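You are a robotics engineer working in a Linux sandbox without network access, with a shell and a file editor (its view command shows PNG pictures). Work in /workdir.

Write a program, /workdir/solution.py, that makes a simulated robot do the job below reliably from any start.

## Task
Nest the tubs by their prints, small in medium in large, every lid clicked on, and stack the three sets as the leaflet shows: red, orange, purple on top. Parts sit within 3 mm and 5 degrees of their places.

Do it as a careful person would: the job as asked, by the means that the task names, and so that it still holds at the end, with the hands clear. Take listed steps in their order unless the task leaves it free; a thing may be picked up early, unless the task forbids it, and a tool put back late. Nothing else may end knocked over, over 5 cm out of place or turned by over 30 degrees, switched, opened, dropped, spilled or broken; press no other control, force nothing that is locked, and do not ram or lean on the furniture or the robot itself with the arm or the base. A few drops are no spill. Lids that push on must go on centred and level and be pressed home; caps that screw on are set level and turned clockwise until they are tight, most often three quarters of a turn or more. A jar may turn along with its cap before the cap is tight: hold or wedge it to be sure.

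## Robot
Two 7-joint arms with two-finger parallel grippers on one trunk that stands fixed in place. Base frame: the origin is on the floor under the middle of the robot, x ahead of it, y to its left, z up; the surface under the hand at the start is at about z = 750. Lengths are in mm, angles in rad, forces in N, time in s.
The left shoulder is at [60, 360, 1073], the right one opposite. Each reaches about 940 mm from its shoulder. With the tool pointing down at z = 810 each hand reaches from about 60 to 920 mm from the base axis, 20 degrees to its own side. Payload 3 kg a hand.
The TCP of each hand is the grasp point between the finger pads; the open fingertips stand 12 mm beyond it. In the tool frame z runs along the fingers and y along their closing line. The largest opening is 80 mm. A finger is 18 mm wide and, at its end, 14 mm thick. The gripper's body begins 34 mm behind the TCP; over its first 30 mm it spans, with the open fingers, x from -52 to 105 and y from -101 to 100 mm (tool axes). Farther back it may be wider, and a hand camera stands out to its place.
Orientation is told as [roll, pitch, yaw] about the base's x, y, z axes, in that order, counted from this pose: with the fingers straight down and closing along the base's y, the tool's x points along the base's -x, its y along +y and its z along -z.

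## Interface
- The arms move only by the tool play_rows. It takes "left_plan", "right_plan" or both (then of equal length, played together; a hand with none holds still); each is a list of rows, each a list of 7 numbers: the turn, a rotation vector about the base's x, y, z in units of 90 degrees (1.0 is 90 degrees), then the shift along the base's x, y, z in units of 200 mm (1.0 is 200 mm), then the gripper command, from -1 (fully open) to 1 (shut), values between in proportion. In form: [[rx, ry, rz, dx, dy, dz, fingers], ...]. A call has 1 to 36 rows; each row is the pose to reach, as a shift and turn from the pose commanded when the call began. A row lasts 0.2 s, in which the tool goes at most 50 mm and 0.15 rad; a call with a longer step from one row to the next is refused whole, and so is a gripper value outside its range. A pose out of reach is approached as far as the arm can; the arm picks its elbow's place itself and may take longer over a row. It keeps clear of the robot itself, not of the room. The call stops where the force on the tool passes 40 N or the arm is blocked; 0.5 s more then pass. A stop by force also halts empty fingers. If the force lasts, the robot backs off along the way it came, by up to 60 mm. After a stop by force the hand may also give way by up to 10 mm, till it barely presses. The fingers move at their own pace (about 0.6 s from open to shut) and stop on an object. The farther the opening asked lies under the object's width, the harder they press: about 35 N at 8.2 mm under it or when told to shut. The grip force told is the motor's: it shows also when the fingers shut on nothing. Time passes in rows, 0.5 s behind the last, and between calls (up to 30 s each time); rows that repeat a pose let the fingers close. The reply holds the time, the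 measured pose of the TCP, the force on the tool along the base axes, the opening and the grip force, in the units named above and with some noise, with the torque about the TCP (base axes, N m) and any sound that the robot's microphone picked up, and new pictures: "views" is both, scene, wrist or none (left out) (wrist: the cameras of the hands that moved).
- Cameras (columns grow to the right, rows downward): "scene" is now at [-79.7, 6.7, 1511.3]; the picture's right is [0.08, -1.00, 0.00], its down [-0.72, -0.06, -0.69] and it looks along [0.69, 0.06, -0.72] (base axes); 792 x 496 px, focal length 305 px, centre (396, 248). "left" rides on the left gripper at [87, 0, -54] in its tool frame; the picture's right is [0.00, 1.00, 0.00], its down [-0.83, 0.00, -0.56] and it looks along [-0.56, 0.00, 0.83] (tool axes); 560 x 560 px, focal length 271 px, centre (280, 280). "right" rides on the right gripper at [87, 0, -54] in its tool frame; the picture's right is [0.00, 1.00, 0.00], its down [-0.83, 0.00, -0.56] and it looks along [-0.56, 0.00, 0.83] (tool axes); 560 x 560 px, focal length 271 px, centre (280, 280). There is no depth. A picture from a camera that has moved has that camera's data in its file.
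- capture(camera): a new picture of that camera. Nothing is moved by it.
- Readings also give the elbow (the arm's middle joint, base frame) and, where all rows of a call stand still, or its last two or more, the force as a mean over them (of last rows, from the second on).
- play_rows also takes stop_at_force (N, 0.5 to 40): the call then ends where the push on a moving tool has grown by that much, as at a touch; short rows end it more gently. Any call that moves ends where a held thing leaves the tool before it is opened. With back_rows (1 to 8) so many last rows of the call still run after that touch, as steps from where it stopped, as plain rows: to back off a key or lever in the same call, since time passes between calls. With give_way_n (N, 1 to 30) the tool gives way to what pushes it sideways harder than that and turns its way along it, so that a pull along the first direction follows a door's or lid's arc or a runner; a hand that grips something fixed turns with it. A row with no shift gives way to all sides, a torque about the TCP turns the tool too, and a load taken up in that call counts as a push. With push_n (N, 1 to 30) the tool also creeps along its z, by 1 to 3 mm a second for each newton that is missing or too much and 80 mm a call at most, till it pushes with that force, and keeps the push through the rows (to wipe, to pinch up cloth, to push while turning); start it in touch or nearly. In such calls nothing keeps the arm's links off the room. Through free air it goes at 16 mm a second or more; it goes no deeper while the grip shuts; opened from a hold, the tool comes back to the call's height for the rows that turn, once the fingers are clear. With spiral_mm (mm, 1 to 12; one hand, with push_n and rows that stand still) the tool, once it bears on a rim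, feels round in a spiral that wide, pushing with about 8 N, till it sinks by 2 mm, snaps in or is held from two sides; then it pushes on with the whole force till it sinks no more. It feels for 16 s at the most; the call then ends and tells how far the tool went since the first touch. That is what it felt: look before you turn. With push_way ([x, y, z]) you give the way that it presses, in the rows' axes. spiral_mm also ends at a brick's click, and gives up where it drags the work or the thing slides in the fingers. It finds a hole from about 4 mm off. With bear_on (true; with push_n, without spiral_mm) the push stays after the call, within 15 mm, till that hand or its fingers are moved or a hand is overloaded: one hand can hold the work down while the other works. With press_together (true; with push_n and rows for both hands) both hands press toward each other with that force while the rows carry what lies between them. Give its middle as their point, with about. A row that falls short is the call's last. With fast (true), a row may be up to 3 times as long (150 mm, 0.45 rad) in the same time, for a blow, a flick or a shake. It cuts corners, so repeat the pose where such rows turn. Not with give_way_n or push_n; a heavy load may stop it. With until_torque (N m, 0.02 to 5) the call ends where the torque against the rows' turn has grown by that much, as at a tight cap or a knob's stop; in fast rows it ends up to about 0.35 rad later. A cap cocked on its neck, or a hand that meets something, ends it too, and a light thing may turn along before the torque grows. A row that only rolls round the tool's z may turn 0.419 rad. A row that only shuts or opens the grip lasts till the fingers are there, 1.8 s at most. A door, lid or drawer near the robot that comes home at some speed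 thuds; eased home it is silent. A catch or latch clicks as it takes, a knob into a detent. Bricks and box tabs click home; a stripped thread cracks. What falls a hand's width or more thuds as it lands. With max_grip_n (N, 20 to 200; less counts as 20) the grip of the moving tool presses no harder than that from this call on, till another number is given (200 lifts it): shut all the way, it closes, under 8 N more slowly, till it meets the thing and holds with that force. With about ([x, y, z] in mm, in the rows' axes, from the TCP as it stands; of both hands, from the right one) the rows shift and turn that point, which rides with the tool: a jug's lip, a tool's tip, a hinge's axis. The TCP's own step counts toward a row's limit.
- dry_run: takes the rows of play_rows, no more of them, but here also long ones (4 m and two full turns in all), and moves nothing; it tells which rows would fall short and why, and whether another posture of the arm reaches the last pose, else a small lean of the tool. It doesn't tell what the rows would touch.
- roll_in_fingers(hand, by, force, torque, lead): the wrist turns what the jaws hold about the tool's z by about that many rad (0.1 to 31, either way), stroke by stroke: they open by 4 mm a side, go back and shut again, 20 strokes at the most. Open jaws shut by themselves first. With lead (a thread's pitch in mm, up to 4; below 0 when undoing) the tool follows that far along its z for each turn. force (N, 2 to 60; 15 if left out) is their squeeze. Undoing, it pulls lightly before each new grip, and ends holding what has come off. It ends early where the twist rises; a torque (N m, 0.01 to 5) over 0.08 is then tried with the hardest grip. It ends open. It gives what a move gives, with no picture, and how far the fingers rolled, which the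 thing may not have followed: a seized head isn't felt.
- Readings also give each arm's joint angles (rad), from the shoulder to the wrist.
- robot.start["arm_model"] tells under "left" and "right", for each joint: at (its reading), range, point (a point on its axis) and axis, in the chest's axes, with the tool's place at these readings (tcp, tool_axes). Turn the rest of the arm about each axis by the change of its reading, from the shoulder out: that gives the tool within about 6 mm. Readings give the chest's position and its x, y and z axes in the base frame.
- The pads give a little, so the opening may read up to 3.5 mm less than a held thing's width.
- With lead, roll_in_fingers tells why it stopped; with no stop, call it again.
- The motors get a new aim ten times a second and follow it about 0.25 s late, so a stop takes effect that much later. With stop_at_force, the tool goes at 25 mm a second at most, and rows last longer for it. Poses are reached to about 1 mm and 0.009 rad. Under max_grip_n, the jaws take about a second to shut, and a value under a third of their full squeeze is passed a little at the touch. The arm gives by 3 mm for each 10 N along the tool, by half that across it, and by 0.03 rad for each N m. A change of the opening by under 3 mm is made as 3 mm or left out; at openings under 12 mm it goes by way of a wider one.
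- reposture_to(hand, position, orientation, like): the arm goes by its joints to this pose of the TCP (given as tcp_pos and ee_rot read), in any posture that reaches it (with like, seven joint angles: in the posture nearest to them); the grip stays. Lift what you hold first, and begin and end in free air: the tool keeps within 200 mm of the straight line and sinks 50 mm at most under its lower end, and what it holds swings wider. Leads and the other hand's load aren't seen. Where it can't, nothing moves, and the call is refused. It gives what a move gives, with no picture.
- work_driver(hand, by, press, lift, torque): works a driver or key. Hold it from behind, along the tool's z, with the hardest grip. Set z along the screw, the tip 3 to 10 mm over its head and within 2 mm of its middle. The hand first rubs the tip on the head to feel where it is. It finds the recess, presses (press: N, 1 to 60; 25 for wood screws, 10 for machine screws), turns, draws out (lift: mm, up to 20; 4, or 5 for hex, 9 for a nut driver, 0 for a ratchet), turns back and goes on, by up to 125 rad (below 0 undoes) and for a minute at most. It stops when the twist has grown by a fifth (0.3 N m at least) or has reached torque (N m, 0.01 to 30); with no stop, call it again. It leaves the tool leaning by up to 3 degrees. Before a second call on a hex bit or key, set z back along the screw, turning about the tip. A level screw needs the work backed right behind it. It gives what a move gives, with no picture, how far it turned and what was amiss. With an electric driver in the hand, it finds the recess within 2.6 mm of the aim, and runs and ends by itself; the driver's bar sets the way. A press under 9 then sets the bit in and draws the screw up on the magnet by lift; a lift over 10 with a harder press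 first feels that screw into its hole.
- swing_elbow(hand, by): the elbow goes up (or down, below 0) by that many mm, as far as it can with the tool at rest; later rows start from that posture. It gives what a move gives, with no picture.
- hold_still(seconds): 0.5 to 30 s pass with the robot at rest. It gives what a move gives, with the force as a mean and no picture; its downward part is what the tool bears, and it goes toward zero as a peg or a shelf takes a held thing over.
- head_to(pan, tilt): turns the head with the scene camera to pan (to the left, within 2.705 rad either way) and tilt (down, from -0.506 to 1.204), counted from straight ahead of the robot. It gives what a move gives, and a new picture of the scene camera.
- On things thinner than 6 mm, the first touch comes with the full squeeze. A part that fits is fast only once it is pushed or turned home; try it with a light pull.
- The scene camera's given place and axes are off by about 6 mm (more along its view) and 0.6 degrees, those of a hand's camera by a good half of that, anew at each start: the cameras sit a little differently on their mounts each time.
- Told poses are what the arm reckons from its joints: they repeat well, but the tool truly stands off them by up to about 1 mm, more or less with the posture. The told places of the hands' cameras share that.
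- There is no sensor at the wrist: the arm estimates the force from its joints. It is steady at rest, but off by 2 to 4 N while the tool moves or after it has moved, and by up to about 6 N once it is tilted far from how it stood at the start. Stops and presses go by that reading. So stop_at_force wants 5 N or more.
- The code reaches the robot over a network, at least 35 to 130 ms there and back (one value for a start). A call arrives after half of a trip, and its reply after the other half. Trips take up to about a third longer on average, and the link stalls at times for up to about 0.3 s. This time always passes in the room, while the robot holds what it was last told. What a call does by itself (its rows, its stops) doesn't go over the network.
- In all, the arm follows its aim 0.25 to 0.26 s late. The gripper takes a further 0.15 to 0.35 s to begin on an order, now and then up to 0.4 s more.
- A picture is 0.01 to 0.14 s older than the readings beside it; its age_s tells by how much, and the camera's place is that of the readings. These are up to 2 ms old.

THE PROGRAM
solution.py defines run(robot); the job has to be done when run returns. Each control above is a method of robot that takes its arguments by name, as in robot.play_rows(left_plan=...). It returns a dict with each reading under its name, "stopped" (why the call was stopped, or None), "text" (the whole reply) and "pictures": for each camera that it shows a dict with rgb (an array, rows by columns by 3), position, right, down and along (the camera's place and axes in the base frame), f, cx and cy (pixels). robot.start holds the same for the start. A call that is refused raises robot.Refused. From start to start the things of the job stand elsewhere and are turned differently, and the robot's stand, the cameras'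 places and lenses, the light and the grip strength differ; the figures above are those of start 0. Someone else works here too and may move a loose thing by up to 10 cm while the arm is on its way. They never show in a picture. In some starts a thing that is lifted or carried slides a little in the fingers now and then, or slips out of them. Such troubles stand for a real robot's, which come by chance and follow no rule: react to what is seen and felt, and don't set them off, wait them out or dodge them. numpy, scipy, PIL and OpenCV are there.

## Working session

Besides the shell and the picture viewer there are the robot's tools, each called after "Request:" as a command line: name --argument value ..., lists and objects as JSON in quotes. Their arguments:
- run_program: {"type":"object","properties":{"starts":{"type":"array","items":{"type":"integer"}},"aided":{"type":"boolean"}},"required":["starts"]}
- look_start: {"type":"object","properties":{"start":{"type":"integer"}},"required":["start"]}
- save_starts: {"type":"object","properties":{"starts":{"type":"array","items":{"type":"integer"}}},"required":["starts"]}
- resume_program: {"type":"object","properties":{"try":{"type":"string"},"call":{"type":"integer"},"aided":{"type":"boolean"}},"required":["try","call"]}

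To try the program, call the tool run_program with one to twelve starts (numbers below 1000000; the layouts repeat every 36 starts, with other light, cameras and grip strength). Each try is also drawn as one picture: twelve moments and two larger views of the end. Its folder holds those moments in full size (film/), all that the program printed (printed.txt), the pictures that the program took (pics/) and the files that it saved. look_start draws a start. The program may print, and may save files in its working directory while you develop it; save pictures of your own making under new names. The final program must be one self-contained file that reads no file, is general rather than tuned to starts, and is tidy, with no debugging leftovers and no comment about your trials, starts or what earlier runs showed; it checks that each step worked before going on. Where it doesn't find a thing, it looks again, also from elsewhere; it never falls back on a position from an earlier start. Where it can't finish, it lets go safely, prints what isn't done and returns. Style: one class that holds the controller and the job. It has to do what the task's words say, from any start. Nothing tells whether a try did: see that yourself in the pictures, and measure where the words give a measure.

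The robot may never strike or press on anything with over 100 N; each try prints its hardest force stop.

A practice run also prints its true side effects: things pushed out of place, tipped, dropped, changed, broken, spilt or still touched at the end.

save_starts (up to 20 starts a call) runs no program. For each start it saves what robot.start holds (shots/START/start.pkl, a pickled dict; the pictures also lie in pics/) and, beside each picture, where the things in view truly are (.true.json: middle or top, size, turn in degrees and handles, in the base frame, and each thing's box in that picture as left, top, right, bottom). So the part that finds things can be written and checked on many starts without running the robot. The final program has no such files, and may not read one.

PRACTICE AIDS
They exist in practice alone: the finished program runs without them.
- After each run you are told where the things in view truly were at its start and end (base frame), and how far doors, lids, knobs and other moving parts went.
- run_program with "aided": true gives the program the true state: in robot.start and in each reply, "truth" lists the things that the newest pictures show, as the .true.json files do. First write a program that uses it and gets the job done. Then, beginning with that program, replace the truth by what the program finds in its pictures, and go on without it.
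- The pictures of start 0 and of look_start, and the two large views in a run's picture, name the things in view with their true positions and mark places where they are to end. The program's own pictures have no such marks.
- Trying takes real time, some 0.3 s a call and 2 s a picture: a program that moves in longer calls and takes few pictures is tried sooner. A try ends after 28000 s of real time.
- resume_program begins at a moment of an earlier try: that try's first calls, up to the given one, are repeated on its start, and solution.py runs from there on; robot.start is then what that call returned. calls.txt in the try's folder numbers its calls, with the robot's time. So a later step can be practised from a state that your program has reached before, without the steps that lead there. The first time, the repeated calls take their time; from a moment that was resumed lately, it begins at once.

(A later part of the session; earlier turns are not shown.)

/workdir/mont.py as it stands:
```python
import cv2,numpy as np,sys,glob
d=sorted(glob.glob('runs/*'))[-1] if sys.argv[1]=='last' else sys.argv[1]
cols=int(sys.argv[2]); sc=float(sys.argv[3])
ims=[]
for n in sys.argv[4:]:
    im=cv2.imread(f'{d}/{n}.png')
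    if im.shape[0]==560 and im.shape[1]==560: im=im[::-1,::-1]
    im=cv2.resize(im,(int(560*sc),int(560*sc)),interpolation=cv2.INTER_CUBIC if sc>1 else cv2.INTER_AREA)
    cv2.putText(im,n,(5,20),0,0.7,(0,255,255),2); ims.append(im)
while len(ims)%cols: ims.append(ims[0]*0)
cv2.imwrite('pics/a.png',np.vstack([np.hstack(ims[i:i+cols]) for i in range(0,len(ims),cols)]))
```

Request:
run_program --starts '[0]' --aided true

```text
start 0: the program ran to its end; ended at 332 s after 260 calls; force stops 0; side effects: none; picture: runs/011_start0/film.png
truly, at the start (base frame, mm): large printed tub middle [855.0, -15.0, 784.0], turned 15.0 degrees; medium printed tub middle [696.0, 132.0, 778.0], turned -94.0 degrees; small printed tub middle [556.0, 219.0, 772.0], turned -23.0 degrees; large orange print tub middle [716.0, 561.0, 789.0], turned -90.0 degrees; medium orange print tub middle [631.0, 419.0, 783.0], turned -90.0 degrees; small orange print tub middle [485.0, 579.0, 777.0], turned -90.0 degrees; large grape print tub middle [677.0, -354.0, 789.0], turned -89.0 degrees; medium grape print tub middle [589.0, -214.0, 783.0], turned -89.0 degrees; small grape print tub middle [447.0, -377.0, 777.0], turned -89.0 degrees; large lid middle [694.0, 266.0, 755.0], turned -94.0 degrees; medium lid middle [617.0, -66.0, 755.0], turned -94.0 degrees; small lid middle [581.0, 47.0, 755.0], turned -91.0 degrees; large orange lid middle [506.0, 433.0, 760.0], turned -90.0 degrees; medium orange lid middle [592.0, 569.0, 760.0], turned -90.0 degrees; small orange lid middle [734.0, 417.0, 760.0], turned -90.0 degrees; large purple lid middle [465.0, -231.0, 760.0], turned -89.0 degrees
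truly, at the end (base frame, mm): large printed tub middle [397.0, -8.0, 784.0], turned 12.0 degrees; medium printed tub middle [392.0, -8.0, 781.0], turned -94.0 degrees; small printed tub middle [491.0, 289.0, 772.0], turned -27.0 degrees; large orange print tub middle [716.0, 561.0, 789.0], turned -90.0 degrees; medium orange print tub middle [631.0, 419.0, 783.0], turned -90.0 degrees; large grape print tub middle [677.0, -354.0, 789.0], turned -89.0 degrees; medium grape print tub middle [589.0, -214.0, 783.0], turned -89.0 degrees; small grape print tub middle [447.0, -377.0, 777.0], turned -89.0 degrees; large lid middle [694.0, 266.0, 755.0], turned -94.0 degrees; medium lid middle [617.0, -66.0, 755.0], turned -94.0 degrees; small lid middle [581.0, 47.0, 755.0], turned -91.0 degrees; large orange lid middle [506.0, 433.0, 760.0], turned -90.0 degrees; medium orange lid middle [592.0, 569.0, 760.0], turned -90.0 degrees; small orange lid middle [734.0, 417.0, 760.0], turned -90.0 degrees; large purple lid middle [465.0, -231.0, 760.0], turned -89.0 degrees; medium purple lid middle [554.0, -365.0, 760.0], turned -89.0 degrees
medium red tub rest 0.2 clicked None seen True grip [ 4.7 -0.6 -5.9] off [-5.5 -0. ] lift 0.1
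Stopped: can't pick up the small red tub
calls 260 time 331.9
```

```bash
cd /workdir; grep -v '^  #.*capture' runs/011_start0/log.txt | cut -c1-220 | sed -n 20,260p
```

```text
  #24 t=33 l [400.5, 450.1, 1030.0] [0.0, -0.002, 0.0] F[1.7, 0.5, -0.5] w80.0 0.0 
  #25 t=37 r [771.6, -53.8, 1030.7] [0.351, -0.002, -1.164] F[-2.9, 0.2, -1.4] w30.4 0.2 
  #26 t=39 r [770.7, -53.0, 908.7] [0.351, -0.002, -1.164] F[-3.5, 0.9, -0.2] w30.4 0.0 
     fit large red tub from [852.21 -18.35 752.5 ] -> [858.11 -16.08 745.75] 0.93 ('TRUE', [855.0, -15.0], [750.0, 818.0], 0)
  #28 t=40 r [798.3, -41.2, 839.9] [0.349, -0.002, -1.164] F[-3.3, 0.9, 0.3] w30.4 0.0 
  #29 t=43 r [808.7, -37.8, 812.6] [0.351, -0.002, -1.164] F[-3.7, 1.0, 1.4] w30.4 0.1 
  #30 t=46 r [808.6, -37.9, 812.2] [0.349, -0.002, -1.164] F[-3.8, 0.6, 1.5] w3.8 21.2 
  #31 t=48 r [776.4, -51.5, 905.7] [0.347, -0.002, -1.164] F[-1.0, 0.3, -1.7] w3.8 21.5 
  #32 t=52 r [346.9, -31.9, 905.8] [0.119, 0.0, -1.164] F[-2.4, 0.5, -0.5] w3.8 21.7 
  #33 t=56 r [346.6, -31.5, 826.4] [0.122, 0.0, -1.164] F[-2.7, -0.1, 1.2] w3.8 21.5 
  #34 t=59 r [346.1, -30.8, 815.5] [0.124, 0.004, -1.162] F[-0.9, -0.6, 1.5] w3.8 21.6 stopped in row 10 (right hand): the force on the tool changed by as much as was asked; the commanded pose now 
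  #35 t=61 r [346.3, -31.6, 815.5] [0.124, 0.004, -1.162] F[-1.0, -0.1, 0.4] w24.8 0.0 
  #36 t=62 r [346.6, -31.5, 904.9] [0.122, -0.002, -1.161] F[-2.3, -0.8, -1.9] w24.8 0.0 
  fetch_base => None
calibrate large red tub
search large red tub
  #37 t=64 r [346.3, -31.2, 1030.1] [0.122, -0.002, -1.162] F[-2.1, 0.3, -1.7] w24.8 0.1 
  #38 t=66 r [406.7, -10.1, 1029.8] [-0.003, -0.002, 0.002] F[-3.2, -0.2, 0.6] w80.0 0.0 
  search => None
  #40 t=70 r [405.2, -53.1, 1029.7] [-0.003, -0.005, -1.401] F[-1.9, 2.0, 0.2] w80.0 0.1 
  #41 t=72 r [405.1, -52.9, 900.2] [-0.004, -0.007, -1.398] F[-1.7, 0.6, 1.3] w80.0 0.1 
     fit large red tub from [396.52  -7.93 752.5 ] -> [399.16  -8.92 745.19] 0.99 ('TRUE', [397.0, -8.0], [750.0, 818.0], 0)
  #43 t=73 r [405.1, -52.6, 950.4] [-0.002, -0.005, -1.396] F[-2.9, 1.2, -2.3] w80.0 0.1 
  #44 t=75 r [431.4, -36.9, 950.7] [-0.005, -0.004, -0.698] F[-2.8, -0.2, -0.5] w80.0 0.1 
     fit large red tub from [396.52  -7.93 752.5 ] -> [398.92  -8.17 745.18] 1.0 ('TRUE', [397.0, -8.0], [750.0, 818.0], 0)
  #46 t=77 r [442.2, -7.8, 950.7] [-0.004, -0.004, 0.005] F[-1.3, -1.8, 0.0] w80.0 0.1 
  #47 t=78 r [441.2, -8.4, 900.0] [-0.004, -0.002, 0.004] F[-3.0, 0.4, 0.7] w80.0 0.0 
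     fit large red tub from [396.52  -7.93 752.5 ] -> [397.7   -7.79 745.13] 0.82 ('TRUE', [397.0, -8.0], [750.0, 818.0], 0)
  #49 t=80 r [440.8, -7.6, 1020.6] [-0.002, -0.005, 0.002] F[-1.6, 0.7, 0.2] w80.0 0.0 
  #50 t=80 r [466.8, -7.7, 1020.6] [-0.002, 0.0, 0.002] F[-2.1, -0.1, 0.1] w80.0 0.0 
     fit large red tub from [396.52  -7.93 752.5 ] -> [398.44  -8.11 744.67] 1.0 ('TRUE', [397.0, -8.0], [750.0, 818.0], 0)
  #52 t=82 r [396.9, -7.9, 1020.1] [-0.004, -0.007, 0.0] F[-1.9, -0.6, 0.3] w80.0 0.0 
  #53 t=83 r [397.7, -8.5, 880.8] [-0.003, -0.004, 0.0] F[-1.8, 0.5, -0.4] w80.0 0.0 
     fit large red tub from [396.52  -7.93 752.5 ] -> [397.73  -7.38 746.13] 0.47 ('TRUE', [397.0, -8.0], [750.0, 818.0], 0)
  #55 t=84 r [396.8, -8.4, 920.4] [-0.002, -0.004, 0.002] F[-1.4, -0.1, -0.5] w80.0 0.0 
  #56 t=85 r [377.2, -8.1, 920.4] [-0.002, 0.345, 0.003] F[-1.4, 0.3, -0.7] w80.0 0.1 
     fit large red tub from [396.52  -7.93 752.5 ] -> [396.23  -8.27 745.96] 0.94 ('TRUE', [397.0, -8.0], [750.0, 818.0], 0)
  #58 t=87 r [466.9, -7.9, 920.6] [-0.006, -0.349, 0.002] F[-3.9, 1.6, 0.2] w80.0 0.0 
     fit large red tub from [396.52  -7.93 752.5 ] -> [399.9   -7.25 745.49] 0.74 ('TRUE', [397.0, -8.0], [750.0, 818.0], 0)
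  #60 t=88 r [467.1, -8.7, 950.0] [-0.006, -0.349, 0.002] F[-2.5, 0.3, -1.6] w80.0 0.1 
  #61 t=90 r [431.2, 20.3, 950.2] [-0.004, 0.0, 0.696] F[-0.9, -0.8, 0.0] w80.0 0.0 
     fit large red tub from [396.52  -7.93 752.5 ] -> [397.35  -7.81 745.47] 1.0 ('TRUE', [397.0, -8.0], [750.0, 818.0], 0)
  #63 t=92 r [404.4, 35.9, 950.4] [-0.005, 0.0, 1.395] F[-1.7, -0.7, -0.1] w80.0 0.1 
  #64 t=93 r [405.0, 35.5, 900.6] [-0.002, -0.007, 1.395] F[-0.4, 0.2, -0.7] w80.0 0.1 
     fit large red tub from [396.52  -7.93 752.5 ] -> [396.43  -8.75 745.26] 0.88 ('TRUE', [397.0, -8.0], [750.0, 818.0], 0)
  calibrate => None
   mount right [-0.00539089898015753, -0.006883908338807032, 0.0026331187703091297, -2.239275938501832, 3.9716534355686646, -4.533279013198984]
  #66 t=95 r [404.5, 36.0, 1029.6] [-0.003, -0.009, 1.395] F[-2.2, -0.2, -0.8] w80.0 0.1 
  #67 t=98 r [400.2, -451.3, 1029.9] [0.005, -0.005, -0.004] F[-1.8, 1.3, 0.3] w80.0 0.1 
calibrate large red tub
search large red tub
  #68 t=100 l [406.4, -8.2, 1030.5] [0.004, 0.0, 0.0] F[0.3, 2.5, 0.4] w80.0 0.1 
  search => None
  #70 t=104 l [400.5, -52.6, 1030.0] [0.0, 0.0, -1.403] F[2.0, 2.1, 0.1] w80.0 0.1 
  #71 t=105 l [400.0, -52.6, 900.1] [-0.002, 0.002, -1.396] F[1.9, -0.8, -0.2] w80.0 0.0 
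     fit large red tub from [392.28  -8.42 752.5 ] -> [396.6   -1.06 759.36] 1.0 ('TRUE', [397.0, -8.0], [750.0, 818.0], 0)
  #73 t=107 l [399.8, -53.1, 950.3] [-0.002, 0.0, -1.396] F[1.0, 1.1, -0.8] w80.0 0.0 
  #74 t=109 l [426.7, -37.1, 949.7] [-0.004, 0.0, -0.7] F[2.3, 0.4, 0.5] w80.0 0.0 
     fit large red tub from [392.28  -8.42 752.5 ] -> [392.26  -3.52 759.43] 0.99 ('TRUE', [397.0, -8.0], [750.0, 818.0], 0)
  #76 t=111 l [436.4, -8.0, 950.1] [0.004, 0.002, 0.002] F[1.1, -0.3, -0.5] w80.0 0.0 
  #77 t=112 l [437.3, -8.9, 900.6] [0.004, 0.002, -0.004] F[-0.6, 0.4, 1.0] w80.0 0.0 
     fit large red tub from [392.28  -8.42 752.5 ] -> [390.08  -7.65 759.45] 0.94 ('TRUE', [397.0, -8.0], [750.0, 818.0], 0)
  #79 t=114 l [436.9, -8.1, 1020.2] [0.004, 0.0, -0.004] F[1.9, 1.7, -0.9] w80.0 0.0 
  #80 t=114 l [461.7, -9.0, 1020.1] [0.004, 0.004, -0.004] F[1.1, -0.2, -1.5] w80.0 0.1 
     fit large red tub from [392.28  -8.42 752.5 ] -> [390.48  -8.31 758.87] 1.0 ('TRUE', [397.0, -8.0], [750.0, 818.0], 0)
  #82 t=116 l [391.8, -7.8, 1020.0] [0.003, -0.002, -0.002] F[2.2, -0.3, -0.6] w80.0 0.0 
  #83 t=117 l [391.5, -8.8, 880.1] [0.004, 0.002, -0.003] F[-0.3, 1.8, 1.4] w80.0 0.1 
     fit large red tub from [392.28  -8.42 752.5 ] -> [390.47  -6.9  760.73] 0.48 ('TRUE', [397.0, -8.0], [750.0, 818.0], 0)
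  #85 t=118 l [392.7, -8.0, 920.3] [0.0, -0.002, -0.002] F[2.6, -0.1, -0.7] w80.0 0.1 
  #86 t=120 l [371.6, -8.6, 920.9] [-0.004, 0.349, 0.002] F[2.1, 1.7, -0.2] w80.0 0.1 
     fit large red tub from [392.28  -8.42 752.5 ] -> [393.9   -6.99 761.28] 0.92 ('TRUE', [397.0, -8.0], [750.0, 818.0], 0)
  #88 t=122 l [462.1, -8.2, 920.3] [0.002, -0.352, -0.004] F[-0.8, -0.6, -0.4] w80.0 0.0 
     fit large red tub from [392.28  -8.42 752.5 ] -> [387.86  -8.19 756.32] 0.86 ('TRUE', [397.0, -8.0], [750.0, 818.0], 0)
  #90 t=123 l [461.8, -8.6, 949.9] [0.002, -0.351, -0.002] F[0.4, -0.8, -0.3] w80.0 0.0 
  #91 t=124 l [425.9, 20.8, 950.1] [0.004, 0.0, 0.7] F[2.2, -0.4, 1.6] w80.0 0.1 
     fit large red tub from [392.28  -8.42 752.5 ] -> [391.76 -12.52 759.46] 0.93 ('TRUE', [397.0, -8.0], [750.0, 818.0], 0)
  #93 t=127 l [400.1, 36.5, 950.0] [0.0, 0.002, 1.396] F[1.7, 1.4, 1.0] w80.0 0.1 
  #94 t=128 l [399.3, 36.4, 900.1] [-0.002, 0.002, 1.395] F[-0.6, 1.3, 0.2] w80.0 0.1 
     fit large red tub from [392.28  -8.42 752.5 ] -> [395.75 -15.02 759.36] 0.89 ('TRUE', [397.0, -8.0], [750.0, 818.0], 0)
  calibrate => None
   mount left [-0.0019940164823379755, 0.0018518905563951193, -0.008076163322127286, -0.5620560666449639, 1.3215305061900846, 11.164413534110626]
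  #96 t=130 l [399.5, 35.9, 957.5] [-0.002, 0.003, 1.395] F[1.8, 1.4, -1.4] w80.0 0.1 
  #97 t=132 l [447.3, -8.4, 957.4] [0.0, 0.002, 0.0] F[0.9, 0.3, -1.3] w80.0 0.1 
     fit large red tub from [392.28  -8.42 750.  ] -> [397.2   -8.3  750.82] 1.0 ('TRUE', [397.0, -8.0], [750.0, 818.0], 0)
add medium red tub
pick medium red tub
grasp_turn medium red tub
  grasp_turn => [0. 0. 0.]
  #99 t=134 l [689.8, 130.6, 957.7] [-0.002, 0.005, 0.001] F[1.3, 0.1, -0.2] w43.0 0.1 
  #100 t=135 l [690.0, 130.3, 918.8] [0.0, 0.0, 0.002] F[1.1, 0.5, 0.7] w43.0 0.0 
     fit medium red tub from [690.37 130.22 752.5 ] -> [695.66 132.3  750.03] 1.0 ('TRUE', [696.0, 132.0], [750.0, 806.0], 0)
  #102 t=136 l [694.9, 131.7, 865.5] [0.0, 0.002, 0.002] F[1.1, 0.2, 0.0] w43.0 0.2 
  #103 t=139 l [695.4, 131.4, 827.3] [0.0, 0.002, 0.002] F[3.1, 1.2, -0.4] w43.0 0.1 
     fit medium red tub from [695.68 132.3  750.  ] -> [696.7  132.13 750.38] 0.97 ('TRUE', [696.0, 132.0], [750.0, 806.0], 0)
  #105 t=140 l [695.5, 133.0, 827.8] [0.0, 0.002, 0.002] F[2.4, 1.3, -0.5] w43.0 0.1 
  #106 t=140 l [695.5, 132.9, 827.7] [0.0, 0.002, 0.002] F[2.3, 1.4, -0.5] w43.0 0.1 
  #107 t=141 l [695.6, 131.8, 827.5] [0.0, 0.002, 0.002] F[2.8, 1.3, -0.3] w43.0 0.0 
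  #108 t=143 l [696.1, 131.7, 803.5] [0.0, 0.002, 0.004] F[1.0, 1.6, -0.1] w43.0 0.0 
  #109 t=145 l [696.1, 131.8, 803.1] [0.0, 0.002, 0.004] F[0.8, 1.4, -0.3] w58.2 0.1 
  #110 t=146 l [696.0, 132.0, 828.0] [0.0, 0.002, 0.002] F[2.7, -1.5, -1.9] w58.2 0.0 
     fit medium red tub from [696. 132. 775.] -> [696.84 131.56 775.51] 0.49 ('TRUE', [696.0, 132.0], [775.0, 831.0], 0)
  #112 t=148 l [696.2, 132.1, 803.6] [0.0, 0.002, 0.004] F[1.4, -1.2, 0.5] w58.2 0.0 
  #113 t=150 l [696.3, 132.2, 803.3] [0.0, 0.002, 0.004] F[1.3, -1.1, 0.7] w47.4 0.1 
  #114 t=151 l [696.1, 131.7, 825.4] [0.0, 0.002, 0.002] F[0.5, 0.0, -1.5] w47.4 0.0 
  #115 t=152 l [695.6, 132.6, 904.9] [0.0, 0.0, 0.004] F[0.9, 0.2, -2.0] w47.4 0.1 
search medium red tub
  #116 t=154 l [695.8, 132.6, 1030.3] [0.0, 0.0, 0.004] F[0.3, -0.4, -1.3] w47.4 0.0 
  #117 t=155 l [704.8, 132.8, 1029.9] [0.0, 0.0, 0.004] F[0.1, -0.7, -0.5] w80.0 0.1 
  search => None
grasp_turn medium red tub
  grasp_turn => [0. 0. 0.]
  #119 t=157 l [695.3, 131.9, 1030.2] [0.0, 0.002, 0.002] F[2.3, -0.2, -0.5] w43.0 0.1 
  #120 t=158 l [695.2, 131.8, 917.9] [0.0, 0.002, 0.004] F[1.7, 0.7, 0.5] w43.0 0.0 
     fit medium red tub from [695.18 132.   752.5 ] -> [695.91 131.92 750.44] 1.0 ('TRUE', [696.0, 132.0], [750.0, 806.0], 0)
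  #122 t=160 l [695.8, 131.8, 865.5] [0.0, 0.002, 0.004] F[1.8, 1.1, 0.4] w43.0 0.0 
  #123 t=162 l [696.1, 132.1, 827.7] [0.0, 0.002, 0.002] F[1.2, -1.2, 0.1] w43.0 0.0 
     fit medium red tub from [696.13 131.93 750.  ] -> [696.95 132.02 750.14] 0.97 ('TRUE', [696.0, 132.0], [750.0, 806.0], 0)
  #125 t=164 l [695.8, 131.9, 803.4] [0.0, 0.002, 0.002] F[1.3, 0.8, 0.9] w43.0 0.0 
  #126 t=166 l [695.9, 132.3, 803.5] [0.0, 0.0, 0.004] F[1.2, 0.7, 0.6] w58.3 0.1 
  #127 t=168 l [695.7, 132.0, 828.0] [0.0, 0.002, 0.004] F[0.7, -0.6, -0.4] w58.3 0.0 
     fit medium red tub from [695.7 132.  775. ] -> [696.91 131.53 775.16] 0.51 ('TRUE', [696.0, 132.0], [775.0, 831.0], 0)
  #129 t=170 l [696.0, 132.2, 803.2] [0.0, 0.0, 0.002] F[-0.3, 0.7, 3.0] w58.2 0.1 
  #130 t=171 l [696.0, 132.2, 803.2] [0.0, 0.0, 0.004] F[0.0, 0.9, 1.8] w48.1 0.1 
  #131 t=172 l [695.6, 131.4, 825.2] [0.0, 0.0, 0.002] F[0.3, 0.4, -1.0] w48.1 0.0 
  #132 t=173 l [696.3, 131.5, 905.5] [0.0, 0.0, 0.002] F[0.5, -0.4, -1.8] w48.1 0.0 
search medium red tub
  #133 t=174 l [695.4, 131.8, 1030.5] [-0.002, 0.0, 0.004] F[2.3, 0.0, 0.3] w48.1 0.1 
  #134 t=176 l [706.2, 132.3, 1029.8] [-0.002, 0.0, 0.002] F[2.0, 0.3, 1.7] w80.0 0.0 
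  search => None
grasp_turn medium red tub
  grasp_turn => [0. 0. 0.]
  #136 t=178 l [694.7, 131.6, 1030.1] [-0.002, 0.0, 0.002] F[1.4, 0.5, -1.6] w43.0 0.0 
  #137 t=179 l [695.1, 131.7, 917.4] [0.0, 0.002, 0.002] F[1.0, 0.0, -0.7] w43.0 0.0 
     fit medium red tub from [695.01 131.61 752.5 ] -> [695.71 131.92 750.51] 1.0 ('TRUE', [696.0, 132.0], [750.0, 806.0], 0)
  #139 t=181 l [695.7, 131.4, 865.6] [-0.002, 0.0, 0.004] F[2.2, 1.3, 0.5] w43.0 0.0 
  #140 t=183 l [695.9, 131.7, 827.8] [0.0, 0.0, 0.002] F[0.9, 0.5, 0.1] w43.0 0.2 
     fit medium red tub from [695.97 131.92 750.  ] -> [696.6  132.12 750.16] 0.97 ('TRUE', [696.0, 132.0], [750.0, 806.0], 0)
  #142 t=185 l [696.2, 132.4, 803.3] [-0.002, 0.0, 0.004] F[3.0, 0.7, -1.0] w43.0 0.1 
  #143 t=187 l [696.1, 132.5, 803.2] [-0.002, 0.0, 0.004] F[2.9, 0.7, -1.0] w58.3 0.0 
  #144 t=188 l [695.7, 131.7, 828.4] [-0.002, 0.0, 0.002] F[0.8, -0.3, 0.0] w58.2 0.1 
     fit medium red tub from [695.7 131.7 775.4] -> [696.61 131.28 775.27] 0.58 ('TRUE', [696.0, 132.0], [775.0, 831.0], 0)
  pick => None
  #146 t=190 l [695.1, 131.9, 1043.1] [-0.002, 0.0, 0.002] F[0.9, 0.7, -1.0] w58.2 0.0 
  #147 t=192 l [476.7, -8.2, 1042.2] [0.0, -0.003, 0.004] F[2.9, -0.4, -0.9] w58.2 0.0 
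     fit large red tub from [397.33  -8.3  750.  ] -> [396.95  -8.53 750.67] 1.0 ('TRUE', [397.0, -8.0], [750.0, 818.0], 0)
  #149 t=193 l [396.7, -8.0, 1043.2] [-0.002, -0.003, 0.004] F[1.1, -2.0, 0.4] w58.2 0.0 
  #150 t=194 l [397.2, -8.5, 886.0] [0.0, 0.0, 0.004] F[0.7, -0.1, -0.9] w58.2 0.0 
     fit medium red tub from [397.2  -8.5 833. ] -> [401.86  -9.13 827.09] 0.65 ('TRUE', [397.0, -8.0], [833.0, 889.0], 0)
set_down  
  #152 t=195 l [393.6, -8.5, 885.5] [-0.002, 0.0, 0.004] F[1.0, 1.5, -1.1] w58.2 0.0 
  #153 t=196 l [392.5, -7.5, 885.5] [-0.002, 0.0, 0.004] F[1.7, 0.9, -1.3] w58.2 0.0 
  #154 t=197 l [392.5, -7.5, 885.5] [-0.002, 0.0, 0.004] F[1.7, 0.8, -1.2] w58.2 0.2 
  #155 t=201 l [392.5, -8.4, 814.9] [0.0, 0.0, 0.002] F[1.0, 0.3, 0.5] w58.2 0.1 
  #156 t=202 l [392.8, -8.1, 814.9] [0.0, 0.0, 0.004] F[1.5, 0.2, 0.0] w58.2 0.0 
  #157 t=203 l [392.2, -7.0, 814.9] [-0.002, 0.0, 0.004] F[1.7, -0.3, 0.3] w58.2 0.0 
  #158 t=204 l [391.8, -8.0, 815.0] [0.0, 0.0, 0.004] F[1.8, -0.4, 0.1] w58.2 0.0 
  #159 t=207 l [392.1, -7.9, 806.2] [-0.002, 0.0, 0.004] F[0.5, -2.6, 0.9] w58.2 0.0 stopped in row 12 (left hand): the force on the tool changed by as much as was asked; the commanded pose now l
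  set_down => 0.20000000000004547
  #160 t=208 l [392.1, -7.9, 806.2] [-0.002, 0.0, 0.004] F[0.6, -2.6, 0.5] w47.2 0.1 
  #161 t=209 l [392.4, -7.6, 828.0] [-0.002, 0.0, 0.004] F[0.9, -0.1, 0.5] w47.2 0.0 
  #162 t=211 l [391.1, -8.4, 957.9] [-0.002, 0.0, 0.004] F[1.3, 2.0, -0.5] w47.2 0.1 
  #163 t=212 l [451.1, -8.8, 957.9] [0.0, 0.004, -0.007] F[1.2, -1.0, 0.2] w47.2 0.0 
     fit medium red tub from [396.95  -8.53 753.  ] -> [392.36  -7.96 753.06] 1.0 ('TRUE', [392.0, -8.0], [753.0, 809.0], 0)
     fit large red tub from [396.95  -8.53 750.  ] -> [397.84  -7.92 750.47] 1.0 ('TRUE', [397.0, -8.0], [750.0, 818.0], 0)
  add => None
add small red tub
pick small red tub
grasp_turn small red tub
  grasp_turn => [0. 0. 0.]
  #165 t=214 l [551.3, 220.0, 957.6] [-0.003, 0.002, -0.007] F[1.6, -1.2, 1.3] w20.2 0.0 
  #166 t=215 l [551.3, 219.5, 906.7] [0.0, 0.002, -0.005] F[2.4, -1.2, 1.2] w20.2 0.2 
     fit small red tub from [551.82 219.93 752.5 ] -> [555.78 219.24 750.1 ] 1.0 ('TRUE', [556.0, 219.0], [750.0, 794.0], 0)
  #168 t=216 l [555.1, 218.4, 854.1] [0.0, 0.002, -0.005] F[2.2, -0.2, 0.7] w20.2 0.1 
  #169 t=218 l [555.8, 219.2, 815.9] [0.0, 0.002, -0.005] F[2.1, 0.3, 1.0] w20.2 0.0 
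     fit small red tub from [555.83 219.23 750.  ] -> [556.33 219.36 750.28] 0.83 ('TRUE', [556.0, 219.0], [750.0, 794.0], 0)
  #171 t=220 l [556.1, 219.0, 790.9] [0.0, 0.002, -0.005] F[1.0, 0.8, 2.0] w20.2 0.1 
  #172 t=222 l [556.1, 219.0, 791.0] [0.0, 0.002, -0.005] F[0.9, 0.7, 2.2] w34.6 0.0 
  #173 t=223 l [555.5, 219.4, 815.6] [0.0, 0.002, -0.005] F[2.0, -1.5, -1.6] w34.6 0.0 
     fit small red tub from [555.5 219.4 774.6] -> [552.14 220.39 778.6 ] 0.0 ('TRUE', [555.0, 219.0], [775.0, 819.0], 0)
  #175 t=226 l [555.7, 219.5, 791.9] [0.0, 0.002, -0.005] F[1.8, 0.5, 2.0] w34.6 0.1 
  #176 t=227 l [555.9, 219.5, 791.8] [0.0, 0.002, -0.005] F[1.7, 0.5, 2.3] w24.6 0.0 
  #177 t=228 l [555.4, 219.0, 813.4] [0.0, 0.0, -0.005] F[1.5, 0.3, -1.4] w24.6 0.1 
  #178 t=230 l [555.2, 219.0, 893.1] [0.0, 0.0, -0.005] F[2.6, -0.1, 0.6] w24.6 0.0 
search small red tub
  #179 t=231 l [556.2, 219.9, 1030.0] [-0.002, 0.0, -0.005] F[2.2, 0.0, 0.0] w24.6 0.0 
  #180 t=232 l [565.8, 219.0, 1029.8] [0.0, 0.002, -0.005] F[3.4, -0.9, -0.1] w80.0 0.0 
  search => None
grasp_turn small red tub
  grasp_turn => [0. 0. 0.]
  #182 t=235 l [554.7, 218.2, 1029.6] [-0.002, 0.0, -0.007] F[-0.4, -1.9, -0.2] w20.1 0.1 
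  #183 t=236 l [554.6, 217.2, 906.9] [0.002, -0.001, -0.007] F[2.6, -0.1, -0.4] w20.1 0.0 
     fit small red tub from [554.8 218.2 752.5] -> [555.75 218.49 750.06] 1.0 ('TRUE', [556.0, 219.0], [750.0, 794.0], 0)
  #185 t=237 l [555.8, 218.5, 853.5] [0.002, 0.0, -0.005] F[0.6, -0.6, 0.4] w20.1 0.1 
  #186 t=240 l [555.7, 218.6, 816.2] [0.002, 0.0, -0.005] F[0.1, -0.6, 1.1] w20.1 0.0 
     fit small red tub from [555.77 218.49 750.  ] -> [556.35 218.56 750.13] 0.83 ('TRUE', [556.0, 219.0], [750.0, 794.0], 0)
  #188 t=242 l [556.1, 218.7, 790.5] [0.002, -0.002, -0.005] F[1.1, -1.1, 1.5] w20.1 0.1 
  #189 t=244 l [556.1, 218.7, 790.6] [0.002, -0.002, -0.005] F[1.0, -1.2, 1.6] w34.5 0.0 
  #190 t=245 l [555.4, 218.8, 815.5] [0.002, -0.002, -0.003] F[2.0, -1.0, -0.6] w34.5 0.0 
     fit small red tub from [555.4 218.8 774.5] -> [555.68 218.8  776.5 ] 0.0 ('TRUE', [555.0, 219.0], [775.0, 819.0], 0)
  #192 t=247 l [555.6, 218.5, 791.5] [0.002, -0.002, -0.005] F[1.9, -0.9, 1.0] w34.5 0.1 
  #193 t=249 l [555.6, 218.5, 791.5] [0.002, -0.002, -0.005] F[2.1, -0.8, 1.0] w24.4 0.0 
  #194 t=250 l [555.2, 218.6, 813.5] [0.002, -0.002, -0.005] F[1.6, 0.6, 1.1] w24.4 0.0 
  #195 t=252 l [556.6, 218.1, 893.9] [0.002, -0.002, -0.005] F[0.8, 0.6, -0.1] w24.4 0.0 
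search small red tub
  #196 t=254 l [556.1, 218.4, 1029.9] [0.002, -0.002, -0.005] F[2.5, -0.8, -1.2] w24.4 0.0 
  #197 t=255 l [565.9, 219.0, 1029.5] [0.002, 0.0, -0.005] F[1.2, -1.0, -0.7] w80.0 0.1 
  search => None
grasp_turn small red tub
  grasp_turn => [0. 0. 0.]
  #199 t=258 l [555.4, 218.0, 1029.6] [0.0, 0.0, -0.005] F[2.3, -0.6, -0.7] w20.1 0.0 
  #200 t=259 l [554.9, 217.2, 906.4] [0.002, 0.0, -0.007] F[0.8, 0.4, 1.6] w20.1 0.2 
     fit small red tub from [554.93 217.74 752.5 ] -> [555.79 218.22 750.27] 1.0 ('TRUE', [556.0, 218.0], [750.0, 794.0], 0)
  #202 t=260 l [556.3, 218.2, 853.4] [0.0, 0.0, -0.007] F[2.3, 1.4, 0.8] w20.1 0.0 
  #203 t=262 l [556.0, 217.9, 815.3] [0.0, 0.0, -0.005] F[1.2, 0.6, 0.8] w20.1 0.1 
     fit small red tub from [555.93 218.22 750.  ] -> [556.68 218.3  750.22] 0.81 ('TRUE', [556.0, 218.0], [750.0, 794.0], 0)
  #205 t=264 l [556.0, 218.4, 791.4] [0.0, 0.0, -0.005] F[1.1, -0.6, 2.0] w20.1 0.2 
  #206 t=266 l [556.0, 218.5, 791.5] [0.0, 0.0, -0.005] F[0.8, -0.7, 1.9] w34.6 0.0 
  #207 t=268 l [555.6, 219.0, 816.3] [0.0, 0.0, -0.005] F[0.3, 0.4, 0.9] w34.6 0.1 
     fit small red tub from [555.6 219.  775.3] -> [555.9 219.  777.3] 0.0 ('TRUE', [555.0, 219.0], [775.0, 819.0], 0)
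  #209 t=270 l [556.4, 219.1, 791.4] [-0.002, 0.0, -0.005] F[2.8, -0.2, 2.6] w34.5 0.0 
  #210 t=271 l [556.3, 219.1, 791.4] [-0.002, 0.0, -0.005] F[2.7, -0.4, 2.3] w24.6 0.1 
  #211 t=272 l [555.7, 218.9, 813.0] [0.0, 0.0, -0.005] F[3.2, -0.9, -1.8] w24.6 0.1 
  #212 t=273 l [556.4, 218.6, 892.3] [-0.002, -0.002, -0.005] F[1.9, -0.6, 0.6] w24.6 0.0 
search small red tub
  #213 t=275 l [556.0, 217.9, 1030.3] [-0.003, -0.002, -0.007] F[2.1, 0.5, -0.2] w24.6 0.1 
  #214 t=276 l [566.3, 218.7, 1030.2] [0.0, 0.0, -0.005] F[0.9, 0.4, 0.3] w80.0 0.0 
  search => None
grasp_turn small red tub
  grasp_turn => [0. 0. 0.]
  #216 t=278 l [556.0, 218.8, 1030.0] [-0.002, 0.0, -0.005] F[1.2, 0.5, 0.7] w19.6 0.1 
  #217 t=280 l [554.8, 218.2, 906.5] [0.003, 0.0, -0.003] F[0.8, 0.8, -1.7] w19.6 0.1 
     fit small red tub from [555.35 218.75 752.5 ] -> [556.06 218.72 750.3 ] 1.0 ('TRUE', [556.0, 219.0], [750.0, 794.0], 0)
  #219 t=281 l [556.0, 218.6, 853.1] [0.002, 0.0, -0.003] F[1.9, 0.2, 0.5] w19.6 0.1 
  #220 t=283 l [555.9, 218.5, 816.3] [0.002, -0.002, -0.003] F[1.1, -1.3, 1.6] w19.6 0.0 
     fit small red tub from [556.21 218.72 750.  ] -> [556.82 218.9  750.16] 0.81 ('TRUE', [556.0, 219.0], [750.0, 794.0], 0)
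  #222 t=285 l [556.6, 218.7, 789.9] [0.002, 0.0, -0.003] F[3.2, 0.1, 0.5] w19.6 0.1 
  #223 t=287 l [556.4, 218.9, 790.3] [0.002, -0.002, -0.003] F[2.9, 0.0, 0.2] w34.8 0.0 
  #224 t=288 l [555.7, 219.0, 815.2] [0.002, -0.002, -0.003] F[2.2, 0.0, -0.6] w34.8 0.1 
     fit small red tub from [555.7 219.  774.2] -> [553.28 218.97 778.2 ] 0.0 ('TRUE', [556.0, 219.0], [775.0, 819.0], 0)
  #226 t=290 l [556.7, 219.1, 791.0] [0.002, -0.002, -0.003] F[2.2, 0.9, 0.6] w34.8 0.0 
  #227 t=292 l [556.7, 219.1, 791.1] [0.002, -0.002, -0.003] F[2.1, 0.9, 0.8] w24.8 0.0 
```

```bash
cd /workdir && ls runs/011_start0/pics | grep png | tr '\n' ' '; python3 mont.py last 2 1.6 pics/111_left pics/151_left pics/174_left pics/170_left; cat runs/011_start0/pics/111_left.json; grep -n "TRUE" runs/011_start0/log.txt | tail -8 | cut -c1-200
```

```text
000_left.png 000_right.png 000_scene.png 004_right.png 007_right.png 009_right.png 012_right.png 015_left.png 018_left.png 020_left.png 023_left.png 025_left.png 028_left.png 033_right.png 049_right.png 053_right.png 057_right.png 060_right.png 064_right.png 067_right.png 071_right.png 073_right.png 076_right.png 080_right.png 085_left.png 089_left.png 092_left.png 096_left.png 099_left.png 103_left.png 106_left.png 108_left.png 112_left.png 115_left.png 119_left.png 122_left.png 125_left.png 133_left.png 141_left.png 145_left.png 148_left.png 153_left.png 161_left.png 164_left.png 167_left.png 172_left.png 175_left.png 178_left.png 193_left.png 196_left.png 199_left.png 204_left.png 212_left.png 215_left.png 218_left.png 223_left.png 230_left.png 234_left.png 237_left.png 241_left.png 249_left.png 252_left.png 255_left.png 260_left.png 267_left.png 270_left.png 274_left.png 278_left.png 285_left.png 289_left.png 292_left.png 296_left.png 310: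     fit small red tub from [555.35 218.75 752.5 ] -> [556.06 218.72 750.3 ] 1.0 ('TRUE', [556.0, 219.0], [750.0, 794.0], 0)
314:     fit small red tub from [556.21 218.72 750.  ] -> [556.82 218.9  750.16] 0.81 ('TRUE', [556.0, 219.0], [750.0, 794.0], 0)
319:     fit small red tub from [555.7 219.  774.2] -> [553.28 218.97 778.2 ] 0.0 ('TRUE', [556.0, 219.0], [775.0, 819.0], 0)
334:     fit small red tub from [555.96 218.15 752.5 ] -> [556.51 218.48 750.37] 1.0 ('TRUE', [557.0, 219.0], [750.0, 794.0], 0)
338:     fit small red tub from [556.7  218.48 750.  ] -> [557.38 218.71 750.3 ] 0.83 ('TRUE', [557.0, 219.0], [750.0, 794.0], 0)
343:     fit small red tub from [556.7 218.5 774.2] -> [554.25 218.48 778.2 ] 0.0 ('TRUE', [556.0, 218.0], [775.0, 819.0], 0)
358:     fit small red tub from [556.92 219.37 752.5 ] -> [557.62 219.72 750.17] 0.97 ('TRUE', [558.0, 220.0], [750.0, 794.0], 0)
362:     fit small red tub from [557.7  219.72 750.  ] -> [563.01 217.73 748.  ] 0.0 ('TRUE', [491.0, 289.0], [750.0, 794.0], 0)[ WARN:0@0.008] global loadsave.cpp:275 findDecoder imread_('runs/011_start0/pics/111_left.png'): can't open/read file: check file path/integrity
Traceback (most recent call last):
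  File "/workdir/mont.py", line 7, in <module>
    if im.shape[0]==560 and im.shape[1]==560: im=im[::-1,::-1]
       ^^^^^^^^
AttributeError: 'NoneType' object has no attribute 'shape'
cat: runs/011_start0/pics/111_left.json: No such file or directory
```

View /workdir/pics/a.png

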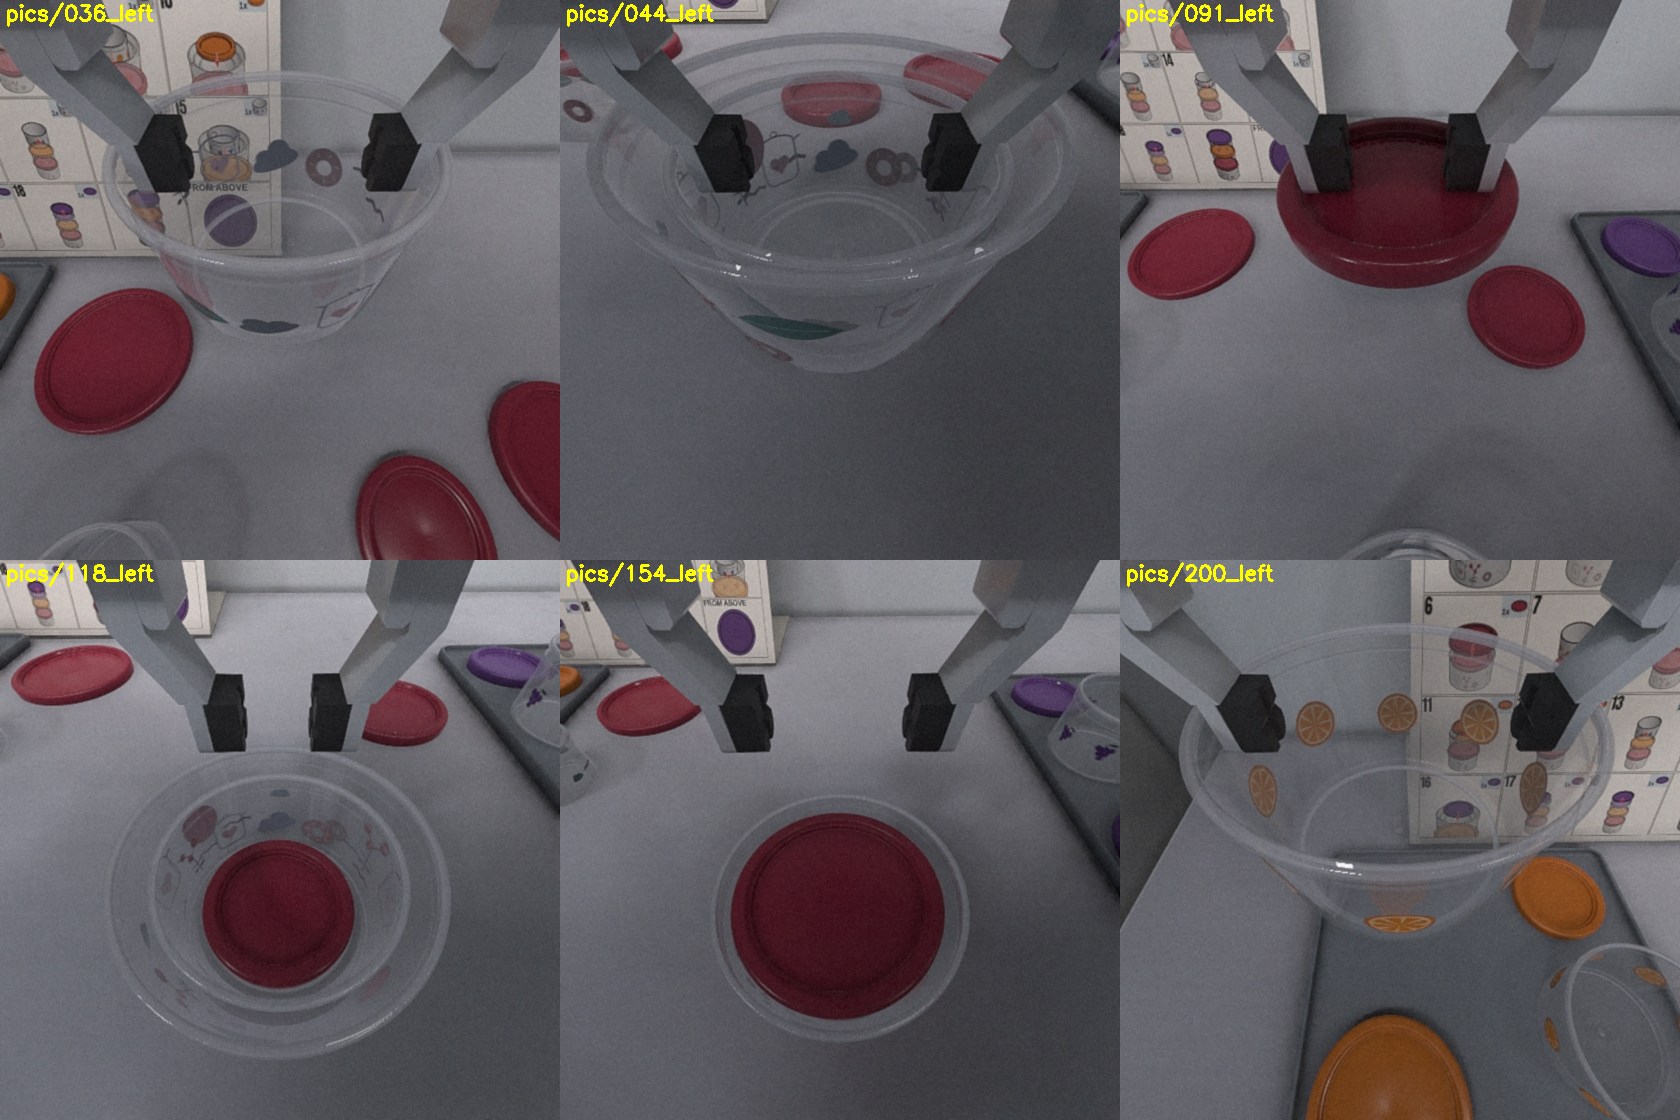

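```bash
cd /workdir && python3 mont.py last 2 1.6 pics/133_left pics/178_left pics/204_left pics/199_left; cat runs/011_start0/pics/133_left.json; sed -n 100,135p runs/011_start0/calls.txt | tr '\n' ';'
```

```text
{"position": [609.6, 131.9, 882.5], "right": [-0.0032, 1.0, -0.0012], "down": [0.8275, 0.0034, 0.5615], "along": [0.5615, 0.0008, -0.8275], "f": 271.3, "cx": 280.0, "cy": 280.0, "age_s": 0.045}100 135.2 s play_rows;101 135.3 s capture;102 136.4 s play_rows;103 138.6 s play_rows;104 138.7 s capture;105 139.5 s play_rows;106 140.3 s play_rows;107 141.1 s play_rows;108 143.1 s play_rows;109 144.9 s play_rows;110 146.3 s play_rows;111 146.4 s capture;112 148.4 s play_rows;113 150.1 s play_rows;114 151.3 s play_rows;115 152.3 s play_rows;116 153.5 s play_rows;117 154.8 s play_rows;118 154.9 s capture;119 157.1 s play_rows;120 158.3 s play_rows;121 158.4 s capture;122 159.6 s play_rows;123 161.8 s play_rows;124 161.9 s capture;125 164.1 s play_rows;126 165.9 s play_rows;127 167.6 s play_rows;128 167.7 s capture;129 169.7 s play_rows;130 171.1 s play_rows;131 172.3 s play_rows;132 173.3 s play_rows;133 174.5 s play_rows;134 175.8 s play_rows;135 175.9 s capture;
```

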